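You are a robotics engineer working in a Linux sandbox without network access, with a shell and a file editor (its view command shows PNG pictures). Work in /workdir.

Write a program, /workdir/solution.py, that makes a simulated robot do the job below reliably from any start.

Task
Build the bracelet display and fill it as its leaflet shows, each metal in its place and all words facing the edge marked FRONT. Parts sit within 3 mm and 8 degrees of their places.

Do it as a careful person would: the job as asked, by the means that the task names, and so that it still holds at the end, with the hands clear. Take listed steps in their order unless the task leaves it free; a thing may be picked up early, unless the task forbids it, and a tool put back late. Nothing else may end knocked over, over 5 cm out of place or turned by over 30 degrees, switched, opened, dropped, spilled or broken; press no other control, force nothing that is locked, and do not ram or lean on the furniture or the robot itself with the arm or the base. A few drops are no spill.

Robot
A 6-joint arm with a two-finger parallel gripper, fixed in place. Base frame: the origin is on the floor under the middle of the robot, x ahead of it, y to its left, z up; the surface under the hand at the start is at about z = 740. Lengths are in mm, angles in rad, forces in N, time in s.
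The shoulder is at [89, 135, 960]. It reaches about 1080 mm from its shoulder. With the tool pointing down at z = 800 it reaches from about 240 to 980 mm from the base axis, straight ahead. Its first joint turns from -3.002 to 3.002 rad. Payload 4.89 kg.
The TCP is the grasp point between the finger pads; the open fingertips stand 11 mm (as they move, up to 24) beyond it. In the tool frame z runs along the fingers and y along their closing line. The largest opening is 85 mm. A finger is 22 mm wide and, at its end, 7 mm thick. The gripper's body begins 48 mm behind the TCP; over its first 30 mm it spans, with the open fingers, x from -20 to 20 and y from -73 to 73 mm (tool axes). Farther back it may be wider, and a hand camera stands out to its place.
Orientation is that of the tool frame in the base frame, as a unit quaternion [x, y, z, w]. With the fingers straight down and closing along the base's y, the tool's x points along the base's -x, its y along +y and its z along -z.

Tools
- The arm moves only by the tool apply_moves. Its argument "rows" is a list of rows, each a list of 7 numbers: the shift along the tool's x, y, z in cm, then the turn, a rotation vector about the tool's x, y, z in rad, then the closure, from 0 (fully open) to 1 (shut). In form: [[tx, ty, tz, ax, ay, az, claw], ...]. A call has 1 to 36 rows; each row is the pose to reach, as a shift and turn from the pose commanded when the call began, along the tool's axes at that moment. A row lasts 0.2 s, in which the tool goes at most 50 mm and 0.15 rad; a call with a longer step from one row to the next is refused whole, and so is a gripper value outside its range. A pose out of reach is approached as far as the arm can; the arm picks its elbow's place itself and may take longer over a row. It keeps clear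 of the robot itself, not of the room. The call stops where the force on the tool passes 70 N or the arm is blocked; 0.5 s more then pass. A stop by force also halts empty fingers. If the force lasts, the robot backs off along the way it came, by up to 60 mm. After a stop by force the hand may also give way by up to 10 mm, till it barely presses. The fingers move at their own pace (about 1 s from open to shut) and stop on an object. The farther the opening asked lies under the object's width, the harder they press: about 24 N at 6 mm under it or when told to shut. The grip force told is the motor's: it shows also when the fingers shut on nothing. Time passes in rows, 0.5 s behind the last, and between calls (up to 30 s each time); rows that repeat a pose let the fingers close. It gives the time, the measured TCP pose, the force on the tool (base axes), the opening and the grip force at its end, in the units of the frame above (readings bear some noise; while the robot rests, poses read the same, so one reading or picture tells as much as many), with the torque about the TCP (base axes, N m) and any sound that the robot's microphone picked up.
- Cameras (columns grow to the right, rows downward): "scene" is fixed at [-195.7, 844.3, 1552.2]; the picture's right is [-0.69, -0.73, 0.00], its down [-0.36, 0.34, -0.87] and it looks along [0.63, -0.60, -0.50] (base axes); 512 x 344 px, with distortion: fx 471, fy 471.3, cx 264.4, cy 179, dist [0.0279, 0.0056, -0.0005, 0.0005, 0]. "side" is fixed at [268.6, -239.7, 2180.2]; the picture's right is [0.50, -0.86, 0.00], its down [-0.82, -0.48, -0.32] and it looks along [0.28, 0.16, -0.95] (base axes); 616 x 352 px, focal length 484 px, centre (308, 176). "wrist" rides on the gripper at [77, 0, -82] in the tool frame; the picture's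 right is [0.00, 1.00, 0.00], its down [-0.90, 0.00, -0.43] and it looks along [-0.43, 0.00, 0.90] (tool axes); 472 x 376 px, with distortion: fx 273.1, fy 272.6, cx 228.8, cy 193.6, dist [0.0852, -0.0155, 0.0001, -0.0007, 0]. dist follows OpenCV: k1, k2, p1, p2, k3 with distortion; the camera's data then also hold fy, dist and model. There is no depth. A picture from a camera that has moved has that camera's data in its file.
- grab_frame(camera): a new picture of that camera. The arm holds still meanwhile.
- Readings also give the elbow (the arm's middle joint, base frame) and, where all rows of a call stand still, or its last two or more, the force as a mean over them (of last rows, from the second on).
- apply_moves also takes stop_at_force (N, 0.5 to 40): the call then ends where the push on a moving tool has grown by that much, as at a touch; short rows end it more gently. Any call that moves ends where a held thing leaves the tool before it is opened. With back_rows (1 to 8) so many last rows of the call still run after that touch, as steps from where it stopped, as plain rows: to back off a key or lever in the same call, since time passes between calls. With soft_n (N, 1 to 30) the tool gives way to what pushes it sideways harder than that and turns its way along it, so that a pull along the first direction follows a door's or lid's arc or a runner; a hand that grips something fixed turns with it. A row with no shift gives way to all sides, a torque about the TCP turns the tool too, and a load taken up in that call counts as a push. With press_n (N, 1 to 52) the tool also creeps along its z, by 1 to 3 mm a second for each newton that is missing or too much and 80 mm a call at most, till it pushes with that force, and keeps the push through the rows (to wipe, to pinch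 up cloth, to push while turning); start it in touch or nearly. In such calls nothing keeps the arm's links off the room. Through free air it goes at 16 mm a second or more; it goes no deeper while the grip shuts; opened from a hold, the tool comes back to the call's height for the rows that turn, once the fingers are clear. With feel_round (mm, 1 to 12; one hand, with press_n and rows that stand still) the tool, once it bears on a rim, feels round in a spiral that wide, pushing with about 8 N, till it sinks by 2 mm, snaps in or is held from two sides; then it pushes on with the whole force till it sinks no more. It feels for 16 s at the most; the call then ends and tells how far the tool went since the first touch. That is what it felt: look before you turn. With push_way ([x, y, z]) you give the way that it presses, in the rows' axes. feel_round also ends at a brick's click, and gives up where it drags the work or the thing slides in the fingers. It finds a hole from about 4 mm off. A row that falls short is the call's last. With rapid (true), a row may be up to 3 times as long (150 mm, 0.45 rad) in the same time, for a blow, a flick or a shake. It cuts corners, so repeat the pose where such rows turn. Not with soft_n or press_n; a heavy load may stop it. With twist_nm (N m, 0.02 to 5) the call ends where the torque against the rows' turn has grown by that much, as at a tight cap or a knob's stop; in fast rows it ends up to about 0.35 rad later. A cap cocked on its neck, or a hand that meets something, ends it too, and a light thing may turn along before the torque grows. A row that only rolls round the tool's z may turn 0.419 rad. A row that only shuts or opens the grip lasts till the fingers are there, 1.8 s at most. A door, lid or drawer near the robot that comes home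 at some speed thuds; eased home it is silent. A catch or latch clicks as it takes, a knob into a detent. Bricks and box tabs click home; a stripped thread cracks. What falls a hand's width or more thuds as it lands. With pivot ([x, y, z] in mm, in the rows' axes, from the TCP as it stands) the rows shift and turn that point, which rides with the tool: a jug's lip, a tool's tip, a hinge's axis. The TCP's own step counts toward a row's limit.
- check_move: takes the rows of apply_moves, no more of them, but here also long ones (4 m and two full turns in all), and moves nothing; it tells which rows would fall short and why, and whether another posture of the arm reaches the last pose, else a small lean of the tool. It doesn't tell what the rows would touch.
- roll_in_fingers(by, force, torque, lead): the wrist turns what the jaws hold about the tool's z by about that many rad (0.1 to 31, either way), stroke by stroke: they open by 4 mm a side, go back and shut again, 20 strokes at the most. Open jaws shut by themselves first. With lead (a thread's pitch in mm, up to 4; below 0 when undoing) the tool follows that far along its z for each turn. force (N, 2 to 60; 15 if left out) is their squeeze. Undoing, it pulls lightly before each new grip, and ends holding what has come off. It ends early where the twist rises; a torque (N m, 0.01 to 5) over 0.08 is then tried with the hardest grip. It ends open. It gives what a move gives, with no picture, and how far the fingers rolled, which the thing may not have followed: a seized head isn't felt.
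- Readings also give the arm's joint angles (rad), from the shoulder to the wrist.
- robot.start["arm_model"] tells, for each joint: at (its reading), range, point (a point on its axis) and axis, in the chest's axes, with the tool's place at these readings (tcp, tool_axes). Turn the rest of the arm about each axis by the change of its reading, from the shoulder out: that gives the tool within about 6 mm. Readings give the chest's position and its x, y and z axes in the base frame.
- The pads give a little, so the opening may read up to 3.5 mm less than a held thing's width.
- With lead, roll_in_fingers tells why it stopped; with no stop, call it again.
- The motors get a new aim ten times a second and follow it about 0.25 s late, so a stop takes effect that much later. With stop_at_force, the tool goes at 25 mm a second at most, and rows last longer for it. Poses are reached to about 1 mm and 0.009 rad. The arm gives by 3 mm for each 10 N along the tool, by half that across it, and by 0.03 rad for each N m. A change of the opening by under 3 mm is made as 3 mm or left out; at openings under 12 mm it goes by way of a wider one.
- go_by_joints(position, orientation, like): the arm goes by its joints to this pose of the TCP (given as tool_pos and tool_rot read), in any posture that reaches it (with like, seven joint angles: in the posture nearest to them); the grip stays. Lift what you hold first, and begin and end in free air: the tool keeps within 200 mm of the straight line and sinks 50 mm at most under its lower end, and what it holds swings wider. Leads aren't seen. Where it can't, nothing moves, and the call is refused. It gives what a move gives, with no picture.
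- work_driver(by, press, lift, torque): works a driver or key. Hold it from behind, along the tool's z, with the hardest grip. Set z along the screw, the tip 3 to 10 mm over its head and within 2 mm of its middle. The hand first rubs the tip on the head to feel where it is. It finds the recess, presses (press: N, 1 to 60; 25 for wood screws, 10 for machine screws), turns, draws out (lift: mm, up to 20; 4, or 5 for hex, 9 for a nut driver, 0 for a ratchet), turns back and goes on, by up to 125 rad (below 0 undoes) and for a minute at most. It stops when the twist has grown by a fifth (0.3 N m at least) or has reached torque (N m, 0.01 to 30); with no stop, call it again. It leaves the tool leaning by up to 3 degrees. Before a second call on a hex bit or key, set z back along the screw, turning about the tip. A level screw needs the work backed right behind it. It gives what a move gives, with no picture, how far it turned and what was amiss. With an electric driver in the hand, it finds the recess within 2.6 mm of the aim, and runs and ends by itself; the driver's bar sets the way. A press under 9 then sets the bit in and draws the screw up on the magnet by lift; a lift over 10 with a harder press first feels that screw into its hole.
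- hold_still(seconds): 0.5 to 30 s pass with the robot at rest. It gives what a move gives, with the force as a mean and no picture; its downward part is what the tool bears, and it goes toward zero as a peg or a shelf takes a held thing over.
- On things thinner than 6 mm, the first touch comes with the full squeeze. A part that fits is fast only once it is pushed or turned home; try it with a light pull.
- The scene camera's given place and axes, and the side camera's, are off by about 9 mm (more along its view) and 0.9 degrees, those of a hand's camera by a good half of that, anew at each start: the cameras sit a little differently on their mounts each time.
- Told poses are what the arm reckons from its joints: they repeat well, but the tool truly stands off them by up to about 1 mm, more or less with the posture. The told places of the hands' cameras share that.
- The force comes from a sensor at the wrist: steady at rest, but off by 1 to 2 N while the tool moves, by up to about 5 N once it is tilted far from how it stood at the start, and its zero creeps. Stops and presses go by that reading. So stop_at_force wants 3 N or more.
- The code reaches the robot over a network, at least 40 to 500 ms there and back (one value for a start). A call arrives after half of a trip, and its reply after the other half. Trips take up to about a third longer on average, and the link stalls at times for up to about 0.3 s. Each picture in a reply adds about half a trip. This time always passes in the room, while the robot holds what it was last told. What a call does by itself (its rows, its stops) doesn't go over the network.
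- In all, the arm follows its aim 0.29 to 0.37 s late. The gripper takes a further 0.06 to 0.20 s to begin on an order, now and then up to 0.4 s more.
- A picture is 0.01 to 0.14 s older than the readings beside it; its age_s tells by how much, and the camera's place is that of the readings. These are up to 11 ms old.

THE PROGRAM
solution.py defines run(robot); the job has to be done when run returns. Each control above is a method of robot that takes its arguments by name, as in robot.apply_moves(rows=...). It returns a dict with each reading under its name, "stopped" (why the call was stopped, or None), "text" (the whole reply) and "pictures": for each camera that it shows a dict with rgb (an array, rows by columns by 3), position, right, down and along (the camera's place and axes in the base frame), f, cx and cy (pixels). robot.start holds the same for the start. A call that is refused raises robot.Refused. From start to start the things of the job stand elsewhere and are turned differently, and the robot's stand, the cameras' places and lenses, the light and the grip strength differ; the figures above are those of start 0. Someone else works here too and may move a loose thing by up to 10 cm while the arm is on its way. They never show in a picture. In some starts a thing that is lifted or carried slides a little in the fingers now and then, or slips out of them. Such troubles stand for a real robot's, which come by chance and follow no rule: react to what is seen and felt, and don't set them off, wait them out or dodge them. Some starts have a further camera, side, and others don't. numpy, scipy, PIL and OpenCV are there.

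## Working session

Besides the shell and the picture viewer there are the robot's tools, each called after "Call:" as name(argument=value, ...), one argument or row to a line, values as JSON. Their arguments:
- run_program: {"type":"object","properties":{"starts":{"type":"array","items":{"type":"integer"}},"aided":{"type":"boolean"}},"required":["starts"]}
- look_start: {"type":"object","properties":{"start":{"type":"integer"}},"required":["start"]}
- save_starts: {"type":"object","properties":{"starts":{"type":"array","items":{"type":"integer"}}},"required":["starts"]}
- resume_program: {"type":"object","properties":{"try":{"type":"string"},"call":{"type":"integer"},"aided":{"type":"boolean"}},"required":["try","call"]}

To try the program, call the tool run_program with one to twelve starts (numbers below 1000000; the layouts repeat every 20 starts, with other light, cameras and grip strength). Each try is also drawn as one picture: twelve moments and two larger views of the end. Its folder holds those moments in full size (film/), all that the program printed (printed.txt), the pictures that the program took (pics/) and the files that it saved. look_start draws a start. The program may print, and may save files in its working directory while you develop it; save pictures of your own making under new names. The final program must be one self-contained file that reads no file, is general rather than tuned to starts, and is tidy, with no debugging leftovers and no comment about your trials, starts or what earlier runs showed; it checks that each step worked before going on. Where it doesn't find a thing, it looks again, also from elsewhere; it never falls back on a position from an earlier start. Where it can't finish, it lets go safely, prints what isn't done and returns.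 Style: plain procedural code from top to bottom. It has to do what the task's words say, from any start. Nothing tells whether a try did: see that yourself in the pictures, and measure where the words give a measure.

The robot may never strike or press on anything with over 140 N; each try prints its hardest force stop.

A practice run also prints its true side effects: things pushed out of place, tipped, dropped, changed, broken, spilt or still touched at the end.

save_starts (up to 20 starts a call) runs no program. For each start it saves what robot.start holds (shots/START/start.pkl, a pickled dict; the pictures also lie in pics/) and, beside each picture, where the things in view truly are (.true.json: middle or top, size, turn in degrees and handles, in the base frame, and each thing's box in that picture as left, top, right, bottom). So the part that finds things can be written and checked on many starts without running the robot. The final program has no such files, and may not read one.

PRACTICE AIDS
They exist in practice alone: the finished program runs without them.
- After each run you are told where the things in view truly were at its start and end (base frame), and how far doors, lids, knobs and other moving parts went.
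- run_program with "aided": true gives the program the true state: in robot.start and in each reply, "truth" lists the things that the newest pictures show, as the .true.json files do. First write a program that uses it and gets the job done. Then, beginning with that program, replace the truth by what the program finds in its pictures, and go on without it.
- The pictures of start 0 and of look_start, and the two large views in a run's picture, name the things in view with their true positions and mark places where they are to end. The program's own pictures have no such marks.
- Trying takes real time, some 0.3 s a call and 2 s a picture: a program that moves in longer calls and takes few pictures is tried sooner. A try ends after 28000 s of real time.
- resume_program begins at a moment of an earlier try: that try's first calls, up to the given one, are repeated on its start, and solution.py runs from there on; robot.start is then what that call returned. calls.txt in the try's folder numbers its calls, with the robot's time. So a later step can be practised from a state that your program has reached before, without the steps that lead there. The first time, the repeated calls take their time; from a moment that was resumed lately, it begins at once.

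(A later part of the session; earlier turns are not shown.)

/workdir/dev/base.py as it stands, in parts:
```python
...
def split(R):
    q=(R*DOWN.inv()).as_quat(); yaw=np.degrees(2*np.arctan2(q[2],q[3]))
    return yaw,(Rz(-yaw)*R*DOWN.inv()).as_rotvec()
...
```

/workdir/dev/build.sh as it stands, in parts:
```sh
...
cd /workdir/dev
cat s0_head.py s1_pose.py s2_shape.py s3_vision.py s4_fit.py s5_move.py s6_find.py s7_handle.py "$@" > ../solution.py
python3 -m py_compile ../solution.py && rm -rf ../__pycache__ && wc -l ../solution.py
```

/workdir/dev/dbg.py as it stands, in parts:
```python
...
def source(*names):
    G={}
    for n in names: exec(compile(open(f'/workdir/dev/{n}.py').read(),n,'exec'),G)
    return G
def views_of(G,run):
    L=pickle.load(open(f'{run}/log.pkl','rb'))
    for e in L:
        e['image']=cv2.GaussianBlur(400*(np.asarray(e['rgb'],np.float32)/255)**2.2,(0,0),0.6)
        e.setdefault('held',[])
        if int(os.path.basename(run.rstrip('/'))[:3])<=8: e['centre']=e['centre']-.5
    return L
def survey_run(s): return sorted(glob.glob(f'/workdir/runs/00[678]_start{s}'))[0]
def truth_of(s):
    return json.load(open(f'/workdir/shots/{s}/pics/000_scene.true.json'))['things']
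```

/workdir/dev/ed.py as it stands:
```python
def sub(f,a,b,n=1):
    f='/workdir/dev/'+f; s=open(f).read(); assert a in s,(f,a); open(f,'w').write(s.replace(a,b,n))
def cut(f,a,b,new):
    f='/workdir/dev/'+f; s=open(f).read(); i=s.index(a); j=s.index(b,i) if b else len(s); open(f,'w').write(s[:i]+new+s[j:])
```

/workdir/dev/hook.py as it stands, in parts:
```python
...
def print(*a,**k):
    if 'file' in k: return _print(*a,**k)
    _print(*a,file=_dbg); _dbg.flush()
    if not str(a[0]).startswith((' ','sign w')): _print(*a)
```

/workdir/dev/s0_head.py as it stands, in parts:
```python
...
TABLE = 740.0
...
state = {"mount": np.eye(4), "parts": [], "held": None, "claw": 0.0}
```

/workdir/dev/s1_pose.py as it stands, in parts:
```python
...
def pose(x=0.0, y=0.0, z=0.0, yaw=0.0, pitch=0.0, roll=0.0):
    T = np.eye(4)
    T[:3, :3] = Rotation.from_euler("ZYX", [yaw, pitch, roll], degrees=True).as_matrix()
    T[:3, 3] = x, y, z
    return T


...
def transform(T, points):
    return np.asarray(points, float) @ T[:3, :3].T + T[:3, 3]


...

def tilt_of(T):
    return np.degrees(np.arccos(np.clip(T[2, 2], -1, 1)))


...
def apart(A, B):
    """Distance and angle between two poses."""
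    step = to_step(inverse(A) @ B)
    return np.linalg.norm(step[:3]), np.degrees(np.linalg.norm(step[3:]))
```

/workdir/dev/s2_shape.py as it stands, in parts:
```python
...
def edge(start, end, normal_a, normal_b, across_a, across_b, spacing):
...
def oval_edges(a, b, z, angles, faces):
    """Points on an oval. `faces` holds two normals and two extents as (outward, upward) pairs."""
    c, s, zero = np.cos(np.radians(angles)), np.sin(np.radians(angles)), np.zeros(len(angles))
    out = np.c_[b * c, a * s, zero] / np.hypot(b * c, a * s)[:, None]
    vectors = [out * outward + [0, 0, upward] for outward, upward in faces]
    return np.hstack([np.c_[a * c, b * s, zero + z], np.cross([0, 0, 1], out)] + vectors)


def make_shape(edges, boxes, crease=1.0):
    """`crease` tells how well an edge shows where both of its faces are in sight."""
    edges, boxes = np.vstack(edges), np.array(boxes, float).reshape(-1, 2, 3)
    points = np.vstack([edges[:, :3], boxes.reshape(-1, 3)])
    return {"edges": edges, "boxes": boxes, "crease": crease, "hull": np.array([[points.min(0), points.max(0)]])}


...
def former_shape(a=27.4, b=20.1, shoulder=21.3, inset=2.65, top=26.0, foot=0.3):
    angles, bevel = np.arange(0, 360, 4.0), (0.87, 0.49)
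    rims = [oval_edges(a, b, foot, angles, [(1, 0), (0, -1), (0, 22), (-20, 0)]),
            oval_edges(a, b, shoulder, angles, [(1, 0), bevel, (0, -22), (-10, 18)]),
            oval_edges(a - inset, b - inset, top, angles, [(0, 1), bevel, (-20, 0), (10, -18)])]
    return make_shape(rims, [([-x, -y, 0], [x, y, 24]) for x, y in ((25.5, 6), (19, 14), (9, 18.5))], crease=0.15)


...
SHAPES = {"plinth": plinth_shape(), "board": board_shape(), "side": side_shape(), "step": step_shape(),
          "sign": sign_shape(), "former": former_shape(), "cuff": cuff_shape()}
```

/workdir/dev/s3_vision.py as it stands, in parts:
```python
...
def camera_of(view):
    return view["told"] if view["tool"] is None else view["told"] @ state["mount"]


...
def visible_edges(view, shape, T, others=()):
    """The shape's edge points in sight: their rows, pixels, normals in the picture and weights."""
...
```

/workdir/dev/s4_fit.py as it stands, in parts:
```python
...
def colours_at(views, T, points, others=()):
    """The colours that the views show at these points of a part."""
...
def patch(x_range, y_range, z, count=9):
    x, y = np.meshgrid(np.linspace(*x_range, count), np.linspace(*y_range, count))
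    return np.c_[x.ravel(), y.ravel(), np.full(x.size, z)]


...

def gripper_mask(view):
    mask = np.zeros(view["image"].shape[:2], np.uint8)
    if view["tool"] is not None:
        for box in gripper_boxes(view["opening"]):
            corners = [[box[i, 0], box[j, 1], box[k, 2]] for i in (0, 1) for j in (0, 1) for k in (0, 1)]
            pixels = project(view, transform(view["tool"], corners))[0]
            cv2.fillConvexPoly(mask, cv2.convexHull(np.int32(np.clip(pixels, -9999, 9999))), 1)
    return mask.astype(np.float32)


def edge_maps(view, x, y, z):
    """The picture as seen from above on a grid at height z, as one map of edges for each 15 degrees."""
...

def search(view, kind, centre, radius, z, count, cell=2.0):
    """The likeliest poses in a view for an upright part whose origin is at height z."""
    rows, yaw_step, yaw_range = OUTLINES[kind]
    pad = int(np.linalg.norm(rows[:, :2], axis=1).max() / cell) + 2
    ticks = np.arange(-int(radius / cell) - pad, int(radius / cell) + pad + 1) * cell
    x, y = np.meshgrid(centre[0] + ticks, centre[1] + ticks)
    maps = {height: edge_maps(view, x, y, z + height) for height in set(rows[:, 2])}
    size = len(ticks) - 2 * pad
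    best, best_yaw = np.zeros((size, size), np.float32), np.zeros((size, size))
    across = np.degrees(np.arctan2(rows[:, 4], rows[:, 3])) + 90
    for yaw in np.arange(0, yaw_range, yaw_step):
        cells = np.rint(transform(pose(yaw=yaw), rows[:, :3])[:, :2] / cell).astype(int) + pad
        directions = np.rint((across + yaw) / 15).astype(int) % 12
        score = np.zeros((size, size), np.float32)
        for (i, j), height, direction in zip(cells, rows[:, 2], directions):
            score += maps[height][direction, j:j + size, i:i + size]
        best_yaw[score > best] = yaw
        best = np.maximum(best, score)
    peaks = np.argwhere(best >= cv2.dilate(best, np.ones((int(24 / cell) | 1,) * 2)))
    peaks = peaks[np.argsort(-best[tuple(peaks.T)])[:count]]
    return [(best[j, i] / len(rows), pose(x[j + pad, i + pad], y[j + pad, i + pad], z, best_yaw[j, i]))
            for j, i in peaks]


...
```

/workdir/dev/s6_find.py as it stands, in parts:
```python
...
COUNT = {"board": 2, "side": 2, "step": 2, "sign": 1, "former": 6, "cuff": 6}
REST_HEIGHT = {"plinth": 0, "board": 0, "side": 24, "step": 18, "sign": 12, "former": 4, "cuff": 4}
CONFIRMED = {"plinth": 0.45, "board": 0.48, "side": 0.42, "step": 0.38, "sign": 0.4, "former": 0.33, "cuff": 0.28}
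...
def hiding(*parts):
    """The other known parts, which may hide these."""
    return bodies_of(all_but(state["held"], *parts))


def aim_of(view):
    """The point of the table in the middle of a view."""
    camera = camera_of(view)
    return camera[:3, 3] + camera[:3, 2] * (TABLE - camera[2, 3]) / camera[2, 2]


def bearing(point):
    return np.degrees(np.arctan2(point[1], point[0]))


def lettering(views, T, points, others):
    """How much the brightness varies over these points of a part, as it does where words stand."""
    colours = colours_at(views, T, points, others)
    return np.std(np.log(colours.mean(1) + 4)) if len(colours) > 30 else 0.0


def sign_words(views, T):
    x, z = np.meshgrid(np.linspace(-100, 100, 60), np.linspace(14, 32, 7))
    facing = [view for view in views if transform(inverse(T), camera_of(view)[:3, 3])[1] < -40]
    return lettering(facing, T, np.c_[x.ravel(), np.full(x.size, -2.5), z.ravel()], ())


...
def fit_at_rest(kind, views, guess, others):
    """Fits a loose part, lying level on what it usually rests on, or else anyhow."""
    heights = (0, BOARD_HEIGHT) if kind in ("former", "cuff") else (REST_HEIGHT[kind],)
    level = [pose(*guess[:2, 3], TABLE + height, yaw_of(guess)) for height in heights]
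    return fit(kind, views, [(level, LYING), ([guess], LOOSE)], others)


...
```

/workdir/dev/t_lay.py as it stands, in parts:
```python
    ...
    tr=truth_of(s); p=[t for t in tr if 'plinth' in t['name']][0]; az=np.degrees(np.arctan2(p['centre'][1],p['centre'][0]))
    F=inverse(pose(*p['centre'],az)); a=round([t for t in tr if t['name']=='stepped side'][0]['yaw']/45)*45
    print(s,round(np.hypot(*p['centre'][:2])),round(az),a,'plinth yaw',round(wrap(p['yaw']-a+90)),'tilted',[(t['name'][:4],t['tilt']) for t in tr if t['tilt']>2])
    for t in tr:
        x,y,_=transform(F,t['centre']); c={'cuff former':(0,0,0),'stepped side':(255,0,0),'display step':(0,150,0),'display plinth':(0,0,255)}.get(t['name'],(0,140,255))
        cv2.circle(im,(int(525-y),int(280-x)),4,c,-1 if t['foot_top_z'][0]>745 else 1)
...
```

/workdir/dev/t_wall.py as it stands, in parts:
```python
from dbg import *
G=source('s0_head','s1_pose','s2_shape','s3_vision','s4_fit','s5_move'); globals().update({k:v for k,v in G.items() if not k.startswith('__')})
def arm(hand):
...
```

View /workdir/pics/a.png

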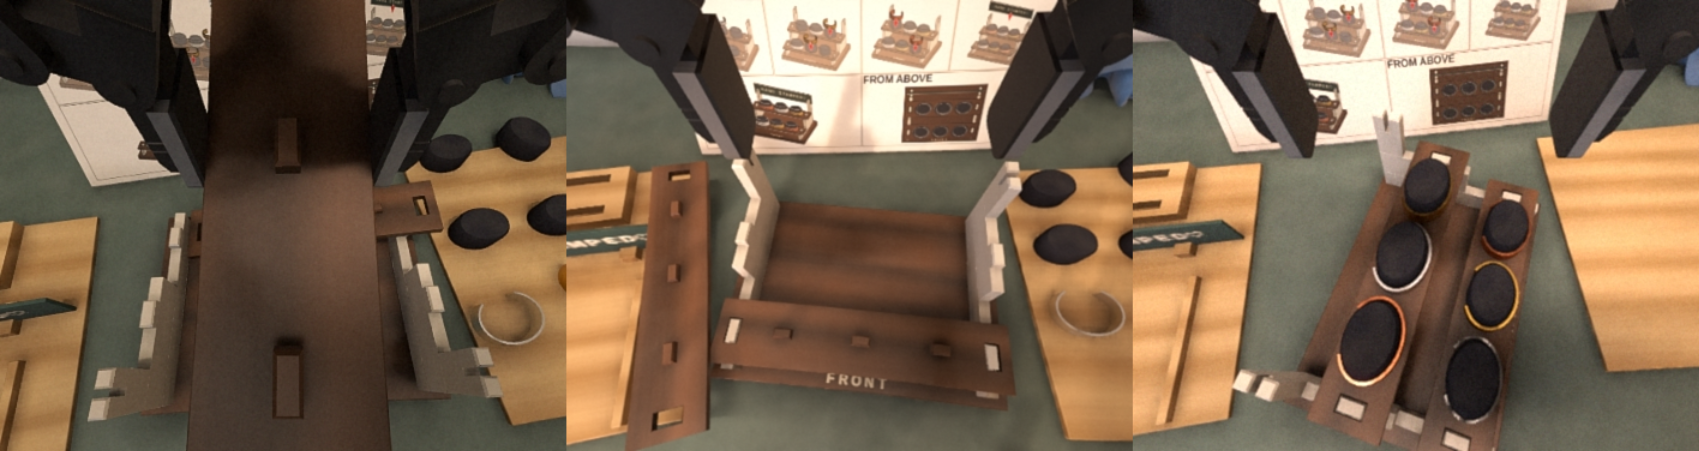

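```bash
cd /workdir/dev; mkdir -p old; cp s?_*.py old/; python3 - <<'E'
from ed import *
cut('s4_fit.py','def search(',None,'''def search(view, kind, radius, rests, count, cell=2.0):
    """The likeliest poses, with their scores, for a part near the middle of a view.

    Each of `rests` is a height over the table and a way of lying, which is tried at every place and turn.
    """
    shape, centre = SHAPES[kind], aim_of(view)
    open_view = {**view, "told": camera_of(view), "tool": None, "held": []}
    pad = int(np.linalg.norm(shape["edges"][:, :3], axis=1).max() / cell) + 2
    ticks = np.arange(-int(radius / cell) - pad, int(radius / cell) + pad + 1) * cell
    x, y = np.meshgrid(centre[0] + ticks, centre[1] + ticks)
    size, maps, found = len(ticks) - 2 * pad, {}, []
    for rest in rests:
        best, best_yaw = np.zeros((size, size), np.float32), np.zeros((size, size))
        for yaw in TURNS[kind]:
            T = pose(*centre, yaw) @ rest
            rows, _, _, weights = visible_edges(open_view, shape, T)
            places, ways = transform(T, rows[:, :3]) - centre, rows[:, 3:6] @ T[:3, :3].T
            keep = np.flatnonzero((weights > 0.25) & (np.abs(ways[:, 2]) < 0.5))
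            keep, score = keep[::len(keep) // 70 + 1], np.zeros((size, size), np.float32)
            for place, way in zip(places[keep], ways[keep]):
                height, (i, j) = 3 * round(place[2] / 3), np.rint(place[:2] / cell).astype(int) + pad
                if height not in maps:
                    maps[height] = edge_maps(view, x, y, TABLE + height)
                score += maps[height][round(bearing(way) / 15 + 6) % 12, j:j + size, i:i + size]
            score /= max(len(keep), 20)
            best_yaw[score > best] = yaw
            best = np.maximum(best, score)
        peaks = np.argwhere(best >= cv2.dilate(best, np.ones((int(24 / cell) | 1,) * 2)))
        found += [(best[j, i], pose(x[j + pad, i + pad], y[j + pad, i + pad], TABLE, best_yaw[j, i]) @ rest)
                  for j, i in peaks[np.argsort(-best[tuple(peaks.T)])[:count]]]
    return sorted(found, key=lambda pair: -pair[0])
''')
sub('s4_fit.py','def gripper_mask','''TURNS = {"plinth": range(0, 180, 2), "board": range(0, 180, 2), "side": range(0, 360, 3), "step": range(0, 180, 2),
         "sign": range(0, 180, 2), "former": range(0, 180, 15), "cuff": range(0, 360, 15)}


def aim_of(view):
    """The point of the table in the middle of a view."""
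    camera = camera_of(view)
    return camera[:3, 3] + camera[:3, 2] * (TABLE - camera[2, 3]) / camera[2, 2]


def gripper_mask''')
cut('s6_find.py','def aim_of','def lettering','')
sub('s1_pose.py','def tilt_of','''def bearing(point):
    return np.degrees(np.arctan2(point[1], point[0]))


def tilt_of''')
sub('s2_shape.py','''    return make_shape(rims, [([-x, -y, 0], [x, y, 24]) for x, y in ((25.5, 6), (19, 14), (9, 18.5))], crease=0.15)''',
'''    for row in oval_edges(a, b, 0, np.arange(0, 360, 12.0), [(1, 0)]):
        place, along, out = row[:3], row[3:6], row[6:9]
        rims.append(edge(place, place + [0, 0, shoulder], out + 0.12 * along, out - 0.12 * along, -20 * out, -20 * out, 4.0))
    return make_shape(rims, [([-x, -y, 0], [x, y, 24]) for x, y in ((25.5, 6), (19, 14), (9, 18.5))], crease=0.08)''')
E
cat > t_find.py <<'E'
# t_find.py kinds starts : search+fit on the survey logs; prints agreement of true (T) and false finds with colour features
from dbg import *
import time
G=source('s0_head','s1_pose','s2_shape','s3_vision','s4_fit','s5_move','s6_find'); globals().update({k:v for k,v in G.items() if not k.startswith('__')})
H={'side':51.5,'step':8.5,'sign':22,'former':13,'cuff':7.5,'board':4}
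for run in sum((sorted(glob.glob('/workdir/runs/'+r)) for r in sys.argv[2:]),[]):
    L=views_of(G,run); s=int(run.split('start')[1])%20; state.update(L[7]['state']); P=state['parts'][0]['pose']
    ref=np.median(np.log(colours_at(L[:7],P,patch((-90,90),(-70,70),18))),0)
    for kind in sys.argv[1].split(','):
        V=L[10:16] if kind in('former','cuff') else L[7:10]; t0=time.time(); found=[]
        tr=[t for t in truth_of(s) if {'side':'stepped side','step':'display step','former':'former','cuff':'wide cuff'}.get(kind,'zz') in t['name']]
        for v in V:
            for sc,T in search(v,kind,1.1*(camera_of(v)[2,3]-740),[pose(z=REST_HEIGHT[kind])],8):
                if any(apart(T,f[2])[0]<8 and f[0]>CONFIRMED[kind]+.1 for f in found): continue
                T,a=fit_at_rest(kind,V,T,hiding()); found.append((a,sc,T))
        found.sort(key=lambda f:-f[0]); keep=[]
        for f in found:
            if all(apart(f[2],k[2])[0]>25 for k in keep): keep.append(f)
        o=[]
        for a,sc,T in keep[:COUNT[kind]+2]:
            c=transform(T,[0,0,H[kind]]); d=[np.linalg.norm(c-t['centre']) for t in tr]; x=''
            if kind=='sign':
                x=' w%.2f'%max(sign_words(V,T),sign_words(V,T@pose(yaw=180)))
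                x+=str(np.median(np.log(colours_at(V,T@pose(roll=90),patch((-100,100),(6,38),0))+1),0)-ref)
            o.append(f"{a:.2f}/{sc:.2f}"+(f"[{min(d):.0f}]" if d and min(d)<30 else '')+x)
        print(s,kind,' '.join(o),round(time.time()-t0,1))
E
(python3 t_find.py sign,side,step '012_start[1-4]' > /tmp/a.txt &  python3 t_find.py sign,former,cuff '012_start[5-8]' > /tmp/b.txt; wait); cat /tmp/a.txt /tmp/b.txt
```

```text
1 sign 0.68/0.69 w0.79[-1.44 -0.55 -0.14] 0.51/0.45 w0.76[-1.37 -0.45 -0.06] 0.34/0.51 w0.07[1.74 2.3  2.73] 3.5
1 side 0.65/0.55[1] 0.59/0.55[1] 0.26/0.34 0.24/0.36 6.7
1 step 0.55/0.51[1] 0.48/0.48[1] 0.30/0.33 0.28/0.37 4.8
2 sign 0.77/0.77 w0.81[-1.63 -0.68 -0.13] 0.55/0.63 w0.80[-1.51 -0.47 -0.05] 0.48/0.58 w0.74[-1.59 -0.57 -0.03] 3.3
2 side 0.71/0.39[2] 0.62/0.45[2] 0.31/0.35 0.23/0.36 6.3
2 step 0.58/0.55[2] 0.52/0.46[2] 0.25/0.39 0.25/0.38 4.5
3 sign 0.61/0.71 w0.86[-1.35 -0.41  0.03] 0.40/0.58 w0.00[-0.54 -0.55 -0.91] 0.39/0.51 w0.85[-1.49 -0.49 -0.04] 3.3
3 side 0.69/0.44[1] 0.60/0.45[1] 0.25/0.38 0.23/0.36 6.4
3 step 0.55/0.54[1] 0.53/0.48[1] 0.33/0.40 0.32/0.37 4.4
4 sign 0.69/0.73 w0.88[-1.79 -0.65 -0.07] 0.51/0.57 w0.84[-1.69 -0.56  0.03] 0.45/0.56 w0.29[0.37 0.55 0.41] 3.4
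4 side 0.65/0.55[0] 0.55/0.45[1] 0.26/0.36 0.26/0.41 6.4
4 step 0.64/0.54[1] 0.62/0.55[1] 0.38/0.40 0.37/0.40 4.5
5 sign 0.64/0.61 w0.75[-1.35 -0.57 -0.11] 0.39/0.51 w0.29[0.41 0.53 0.38] 0.35/0.53 w0.70[0.45 0.6  0.5 ] 3.4
5 former 0.80/0.61[1] 0.80/0.65[1] 0.79/0.68[1] 0.79/0.84[1] 0.78/0.71[1] 0.76/0.79[1] 0.54/0.55 0.47/0.60 7.3
5 cuff 0.45/0.67 0.41/0.46[4] 0.41/0.65[4] 0.40/0.60[4] 0.39/0.61[3] 0.38/0.58[3] 0.31/0.35 0.27/0.34 7.9
6 sign 0.77/0.74 w0.87[-1.45 -0.66 -0.38] 0.63/0.76 w0.87[-1.41 -0.55 -0.26] 0.39/0.53 w0.62[0.5  0.62 0.52] 3.7
6 former 0.84/0.89[0] 0.82/0.74[0] 0.82/0.75[0] 0.81/0.44[0] 0.79/0.59[0] 0.79/0.51[0] 0.42/0.61 0.40/0.54 6.9
6 cuff 0.69/0.84[2] 0.69/0.77 0.61/0.71[2] 0.59/0.61[2] 0.51/0.70[2] 0.36/0.66[2] 0.27/0.66 0.26/0.72 7.7
7 sign 0.53/0.55 w0.82[-1.11 -0.22  0.16] 0.37/0.60 w0.72[-1.51 -0.61 -0.13] 0.35/0.62 w0.33[0.16 0.26 0.05] 3.5
7 former 0.79/0.69[1] 0.77/0.80[1] 0.75/0.73[0] 0.64/0.80[1] 0.59/0.75[1] 0.55/0.42[1] 0.51/0.70 0.41/0.69 6.7
7 cuff 0.58/0.66 0.57/0.72[2] 0.40/0.64[2] 0.40/0.53[2] 0.40/0.74[1] 0.38/0.49[2] 0.26/0.62 0.26/0.35 7.2
8 sign 0.63/0.75 w0.86[-1.31 -0.42  0.02] 0.39/0.58 w0.64[-0.57  0.21  0.56] 0.39/0.75 w0.34[0.57 0.66 0.47] 3.5
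8 former 0.82/0.62[0] 0.82/0.53[1] 0.82/0.78[0] 0.81/0.96[0] 0.79/0.58[0] 0.74/0.50[1] 0.53/0.65 0.43/0.53 6.2
8 cuff 0.69/0.73[2] 0.68/0.77[2] 0.55/0.64[2] 0.53/0.62[2] 0.52/0.55 0.47/0.57[3] 0.28/0.34 0.27/0.35 6.9
```

```bash
cd /workdir/dev && ls -la && cat build.sh && wc -l s*.py hook.py && cat s0_head.py s1_pose.py s2_shape.py
```

```text
total 220
drwxr-xr-x 3 agent agent  4096 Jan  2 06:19 .
drwxr-xr-x 7 agent agent  4096 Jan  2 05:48 ..
-rw-r--r-- 1 agent agent  2405 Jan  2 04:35 base.py
-rwxr-xr-x 1 agent agent   292 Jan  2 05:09 build.sh
-rw-r--r-- 1 agent agent  6602 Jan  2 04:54 cal.pkl
-rw-r--r-- 1 agent agent  1857 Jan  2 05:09 dbg.py
-rw-r--r-- 1 agent agent   265 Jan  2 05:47 ed.py
-rw-r--r-- 1 agent agent   975 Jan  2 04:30 geo.py
-rw-r--r-- 1 agent agent  2375 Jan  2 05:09 hook.py
-rw-r--r-- 1 agent agent   948 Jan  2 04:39 id2.py
-rw-r--r-- 1 agent agent  2149 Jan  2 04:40 id3.pkl
-rw-r--r-- 1 agent agent  3591 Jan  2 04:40 id3.py
-rw-r--r-- 1 agent agent  4057 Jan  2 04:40 id4.py
-rw-r--r-- 1 agent agent  3608 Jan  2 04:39 ident.py
-rw-r--r-- 1 agent agent   586 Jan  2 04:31 mont.py
drwxr-xr-x 2 agent agent  4096 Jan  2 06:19 old
-rw-r--r-- 1 agent agent  1157 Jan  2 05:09 ov.py
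-rw-r--r-- 1 agent agent   552 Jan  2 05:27 s0_head.py
-rw-r--r-- 1 agent agent  1356 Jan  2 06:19 s1_pose.py
-rw-r--r-- 1 agent agent  7746 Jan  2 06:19 s2_shape.py
-rw-r--r-- 1 agent agent  7544 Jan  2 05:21 s3_vision.py
-rw-r--r-- 1 agent agent  8350 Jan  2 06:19 s4_fit.py
-rw-r--r-- 1 agent agent  7586 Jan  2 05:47 s5_move.py
-rw-r--r-- 1 agent agent  8791 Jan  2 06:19 s6_find.py
-rw-r--r-- 1 agent agent 11576 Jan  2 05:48 s7_handle.py
-rw-r--r-- 1 agent agent  1004 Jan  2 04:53 t_cal.py
-rw-r--r-- 1 agent agent  2091 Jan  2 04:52 t_cal2.py
-rw-r--r-- 1 agent agent   859 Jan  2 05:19 t_cuffs.py
-rw-r--r-- 1 agent agent  1875 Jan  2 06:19 t_find.py
-rw-r--r-- 1 agent agent   820 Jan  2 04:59 t_fing.py
-rw-r--r-- 1 agent agent  1095 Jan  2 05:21 t_hold.py
-rw-r--r-- 1 agent agent  1121 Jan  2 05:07 t_lay.py
-rw-r--r-- 1 agent agent   357 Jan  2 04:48 t_leaf.py
-rw-r--r-- 1 agent agent   649 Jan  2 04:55 t_map.py
-rw-r--r-- 1 agent agent  1731 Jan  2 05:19 t_metal.py
-rw-r--r-- 1 agent agent   991 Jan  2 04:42 t_plinth.py
-rw-r--r-- 1 agent agent   269 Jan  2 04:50 t_show.py
-rw-r--r-- 1 agent agent  1080 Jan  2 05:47 t_stock.py
-rw-r--r-- 1 agent agent  1246 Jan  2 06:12 t_wall.py
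-rw-r--r-- 1 agent agent  2072 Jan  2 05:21 tune.py
-rw-r--r-- 1 agent agent  4273 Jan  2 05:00 x_exp1.py
-rw-r--r-- 1 agent agent  1185 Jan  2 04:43 x_survey.py
-rw-r--r-- 1 agent agent   490 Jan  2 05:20 zoom.py
#!/bin/bash
# usage: build.sh [extra files]   (default: the task files)
cd /workdir/dev
cat s0_head.py s1_pose.py s2_shape.py s3_vision.py s4_fit.py s5_move.py s6_find.py s7_handle.py "$@" > ../solution.py
python3 -m py_compile ../solution.py && rm -rf ../__pycache__ && wc -l ../solution.py
   18 s0_head.py
   60 s1_pose.py
  138 s2_shape.py
  141 s3_vision.py
  162 s4_fit.py
  178 s5_move.py
  177 s6_find.py
  256 s7_handle.py
   42 hook.py
 1172 total
"""Builds the bracelet display and fills it as its leaflet shows.

Lengths are in mm and angles in degrees unless a name says otherwise; poses are 4 x 4 matrices.
The display's frame is the plinth's: x to the right as seen from FRONT, y to the back, z up.
"""
import cv2
import numpy as np
from scipy.optimize import linear_sum_assignment
from scipy.spatial.transform import Rotation

TABLE = 740.0
BOARD_HEIGHT = 8.0
STEP_THICKNESS = 9.0
SIDE_X = 113.0
PEG_X = (-68.0, 0.0, 68.0)

state = {"mount": np.eye(4), "parts": [], "held": None, "claw": 0.0}


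# ---------------------------------------------------------------- poses

def pose(x=0.0, y=0.0, z=0.0, yaw=0.0, pitch=0.0, roll=0.0):
    T = np.eye(4)
    T[:3, :3] = Rotation.from_euler("ZYX", [yaw, pitch, roll], degrees=True).as_matrix()
    T[:3, 3] = x, y, z
    return T


def from_step(step):
    """The pose for a shift (mm) followed by a rotation vector (rad)."""
    T = np.eye(4)
    T[:3, :3] = Rotation.from_rotvec(step[3:]).as_matrix()
    T[:3, 3] = step[:3]
    return T


def to_step(T):
    return np.r_[T[:3, 3], Rotation.from_matrix(T[:3, :3]).as_rotvec()]


def inverse(T):
    return np.linalg.inv(T)


def transform(T, points):
    return np.asarray(points, float) @ T[:3, :3].T + T[:3, 3]


def shifted(T, x=0.0, y=0.0, z=0.0):
    """T, moved along the base's axes."""
    return pose(x, y, z) @ T


def yaw_of(T):
    return np.degrees(np.arctan2(T[1, 0] - T[0, 1], T[0, 0] + T[1, 1]))


def bearing(point):
    return np.degrees(np.arctan2(point[1], point[0]))


def tilt_of(T):
    return np.degrees(np.arccos(np.clip(T[2, 2], -1, 1)))


def levelled(T):
    return pose(*T[:3, 3], yaw_of(T))


def wrap(angle):
    return (angle + 180) % 360 - 180


def apart(A, B):
    """Distance and angle between two poses."""
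    step = to_step(inverse(A) @ B)
    return np.linalg.norm(step[:3]), np.degrees(np.linalg.norm(step[3:]))


# ---------------------------------------------------------------- shapes
# A shape is a set of points on a part's edges and a set of boxes that fill the part.
# An edge point is a row of: place, direction, the two faces' normals, the two faces' extents.

def edge(start, end, normal_a, normal_b, across_a, across_b, spacing):
    start, end = np.array(start, float), np.array(end, float)
    length = np.linalg.norm(end - start)
    count = max(2, int(length / spacing + 0.47))
    margin = min(1.5 / length, 0.3)
    places = start + np.linspace(margin, 1 - margin, count)[:, None] * (end - start)
    rest = np.r_[(end - start) / length, normal_a, normal_b, across_a, across_b]
    return np.c_[places, np.tile(rest, (count, 1))]


def box_edges(low, high, spacing, without=()):
    """The edges of a box, but for those that border on a face in `without`, such as "-z"."""
    corners, axes, rows = np.array([low, high], float), np.eye(3), []
    size = corners[1] - corners[0]
    for along, a, b in ((0, 1, 2), (1, 0, 2), (2, 0, 1)):
        for i in (0, 1):
            for j in (0, 1):
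                if "-+"[i] + "xyz"[a] in without or "-+"[j] + "xyz"[b] in without:
                    continue
                start = axes[along] * corners[0] + axes[a] * corners[i] + axes[b] * corners[j]
                normal_a, normal_b = axes[a] * (2 * i - 1), axes[b] * (2 * j - 1)
                rows.append(edge(start, start + axes[along] * size, normal_a, normal_b,
                                 -normal_b * size[b], -normal_a * size[a], spacing))
    return np.vstack(rows)


def hole_edges(x, y, z, half_x, half_y, depth, spacing):
    """The rim of a rectangular hole in a top face."""
    centre, rows = np.array([x, y, z], float), []
    for out, along in (([half_x, 0, 0], [0, half_y, 0]), ([0, half_y, 0], [half_x, 0, 0])):
        for side in (np.array(out, float), -np.array(out, float)):
            normal = -side / np.linalg.norm(side)
            rows.append(edge(centre + side - along, centre + side + along, [0, 0, 1], normal,
                             -20 * normal, [0, 0, -depth], spacing))
    return np.vstack(rows)


def oval_edges(a, b, z, angles, faces):
    """Points on an oval. `faces` holds two normals and two extents as (outward, upward) pairs."""
    c, s, zero = np.cos(np.radians(angles)), np.sin(np.radians(angles)), np.zeros(len(angles))
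    out = np.c_[b * c, a * s, zero] / np.hypot(b * c, a * s)[:, None]
    vectors = [out * outward + [0, 0, upward] for outward, upward in faces]
    return np.hstack([np.c_[a * c, b * s, zero + z], np.cross([0, 0, 1], out)] + vectors)


def make_shape(edges, boxes, crease=1.0):
    """`crease` tells how well an edge shows where both of its faces are in sight."""
    edges, boxes = np.vstack(edges), np.array(boxes, float).reshape(-1, 2, 3)
    points = np.vstack([edges[:, :3], boxes.reshape(-1, 3)])
    return {"edges": edges, "boxes": boxes, "crease": crease, "hull": np.array([[points.min(0), points.max(0)]])}


def plate_edges(outline, half, spacing):
    """The edges of a plate across x whose outline, as (y, z) pairs, runs anticlockwise."""
    corners = np.array([[0, y, z] for y, z in outline], float)
    ways = np.roll(corners, -1, 0) - corners
    normals = np.cross(ways, [1, 0, 0]) / np.linalg.norm(ways, axis=1)[:, None]
    across, rows = np.array([half, 0, 0]), []
    for i, corner in enumerate(corners):
        for side in (across, -across):
            rows.append(edge(corner + side, corner + side + ways[i], side / half, normals[i],
                             -12 * normals[i], -2 * side, spacing))
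        rows.append(edge(corner - across, corner + across, normals[i - 1], normals[i],
                         -ways[i - 1], ways[i], spacing / 4))
    return np.vstack(rows)


def plinth_shape():
    body = [-134.8, -94.8, 0], [134.8, 94.8, 17.8]
    slots = [hole_edges(x, 0, 17.8, 5.8, 40.9, 13, 3.0) for x in (-SIDE_X, SIDE_X)]
    return make_shape([box_edges(*body, 6.0), *slots], [body])


def board_shape():
    return make_shape([box_edges([-135, -140, 0], [135, 140, BOARD_HEIGHT - 0.7], 8.0)], [])


def side_shape(half=4.96, end=87.5, riser=-8.35, post=61.5, low=25.9, high=62.2, top=115.0, tab=10.0, rise=7.7, bevel=0.5, fork=2.3, tab1=-57.5, tab2=22.5):
    """Its origin is in the middle of the shoulder that rests on the plinth."""
    def tab_at(y, z):
        return [(y + tab, z), (y + tab, z + rise - bevel), (y + tab - bevel, z + rise),
                (y - tab + bevel, z + rise), (y - tab, z + rise - bevel), (y - tab, z)]
    outline = [(-end, 0), (end, 0), (end, top), (74.5 + fork, top), (74.5 + fork, 97), (74.5 - fork, 97), (74.5 - fork, top),
               (post, top), (post, high), *tab_at(tab2, high), (riser, high), (riser, low), *tab_at(tab1, low),
               (-end, low)]
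    blocks = [(-end, end, low), (riser, end, high), (post, end, 97), (post, 74.5 - fork, top), (74.5 + fork, end, top),
              (tab1 - tab, tab1 + tab, low + rise - bevel), (tab2 - tab, tab2 + tab, high + rise - bevel)]
    boxes = [([-half, front, 0], [half, back, height]) for front, back, height in blocks]
    return make_shape([plate_edges(outline, half, 3.5)], boxes + [([-5, -40, -13], [5, 40, 0])])


def step_shape(a=127.9, b=26.95, t=9.0, bottom=0.0, pa=8.1, pb=3.65, ph=16.0, ha=5.95, hb=10.75):
    plank = [-a, -b, bottom], [a, b, t]
    pegs = [([x - pa, -pb, t], [x + pa, pb, ph]) for x in PEG_X]
    holes = [hole_edges(x, 0, t, ha, hb, 9, 2.0) for x in (-SIDE_X, SIDE_X)]
    return make_shape([box_edges(*plank, 5.0), *holes, *[box_edges(*peg, 1.5) for peg in pegs]], [plank, *pegs])


def sign_shape(a=127.9, b=1.92, h=44.2):
    """Its words are on the face towards -y."""
    body = [-a, -b, 0], [a, b, h]
    return make_shape([box_edges(*body, 3.0)], [body])


def former_shape(a=27.4, b=20.1, shoulder=21.3, inset=2.65, top=26.0, foot=0.3):
    angles, bevel = np.arange(0, 360, 4.0), (0.87, 0.49)
    rims = [oval_edges(a, b, foot, angles, [(1, 0), (0, -1), (0, 22), (-20, 0)]),
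            oval_edges(a, b, shoulder, angles, [(1, 0), bevel, (0, -22), (-10, 18)]),
            oval_edges(a - inset, b - inset, top, angles, [(0, 1), bevel, (-20, 0), (10, -18)])]
    for row in oval_edges(a, b, 0, np.arange(0, 360, 12.0), [(1, 0)]):
        place, along, out = row[:3], row[3:6], row[6:9]
        rims.append(edge(place, place + [0, 0, shoulder], out + 0.12 * along, out - 0.12 * along, -20 * out, -20 * out, 4.0))
    return make_shape(rims, [([-x, -y, 0], [x, y, 24]) for x, y in ((25.5, 6), (19, 14), (9, 18.5))], crease=0.08)


def cuff_shape(a=30.7, b=23.2, wall=1.87, top=15.0, gap=33.0, foot=0.0):
    """Its gap is towards +y, its words towards -y."""
    angles, rims = np.linspace(92 + gap, 448 - gap, 60), []
    for inset, outward in ((0, 1), (wall, -1)):
        rims.append(oval_edges(a - inset, b - inset, top, angles, [(0, 1), (outward, 0), (-20 * outward, 0), (0, -15)]))
        rims.append(oval_edges(a - inset, b - inset, foot, angles[::2], [(0, -1), (outward, 0), (-20 * outward, 0), (0, 15)]))
    for angle, way in ((90 + gap, 1), (90 - gap, -1)):
        end = oval_edges(a - wall / 2, b - wall / 2, top, np.array([angle]), [(1, 0)])[0]
        place, along, out = end[:3], way * end[3:6], end[6:9]
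        rims.append(edge(place - out, place + out, [0, 0, 1], -along, 20 * along, [0, 0, -15], 0.7))
        for side in (out, -out):
            rims.append(edge(place + side, place + side - [0, 0, 15], side, -along, 20 * along, -2 * side, 2.5))
    return make_shape(rims, [])


SHAPES = {"plinth": plinth_shape(), "board": board_shape(), "side": side_shape(), "step": step_shape(),
          "sign": sign_shape(), "former": former_shape(), "cuff": cuff_shape()}
```

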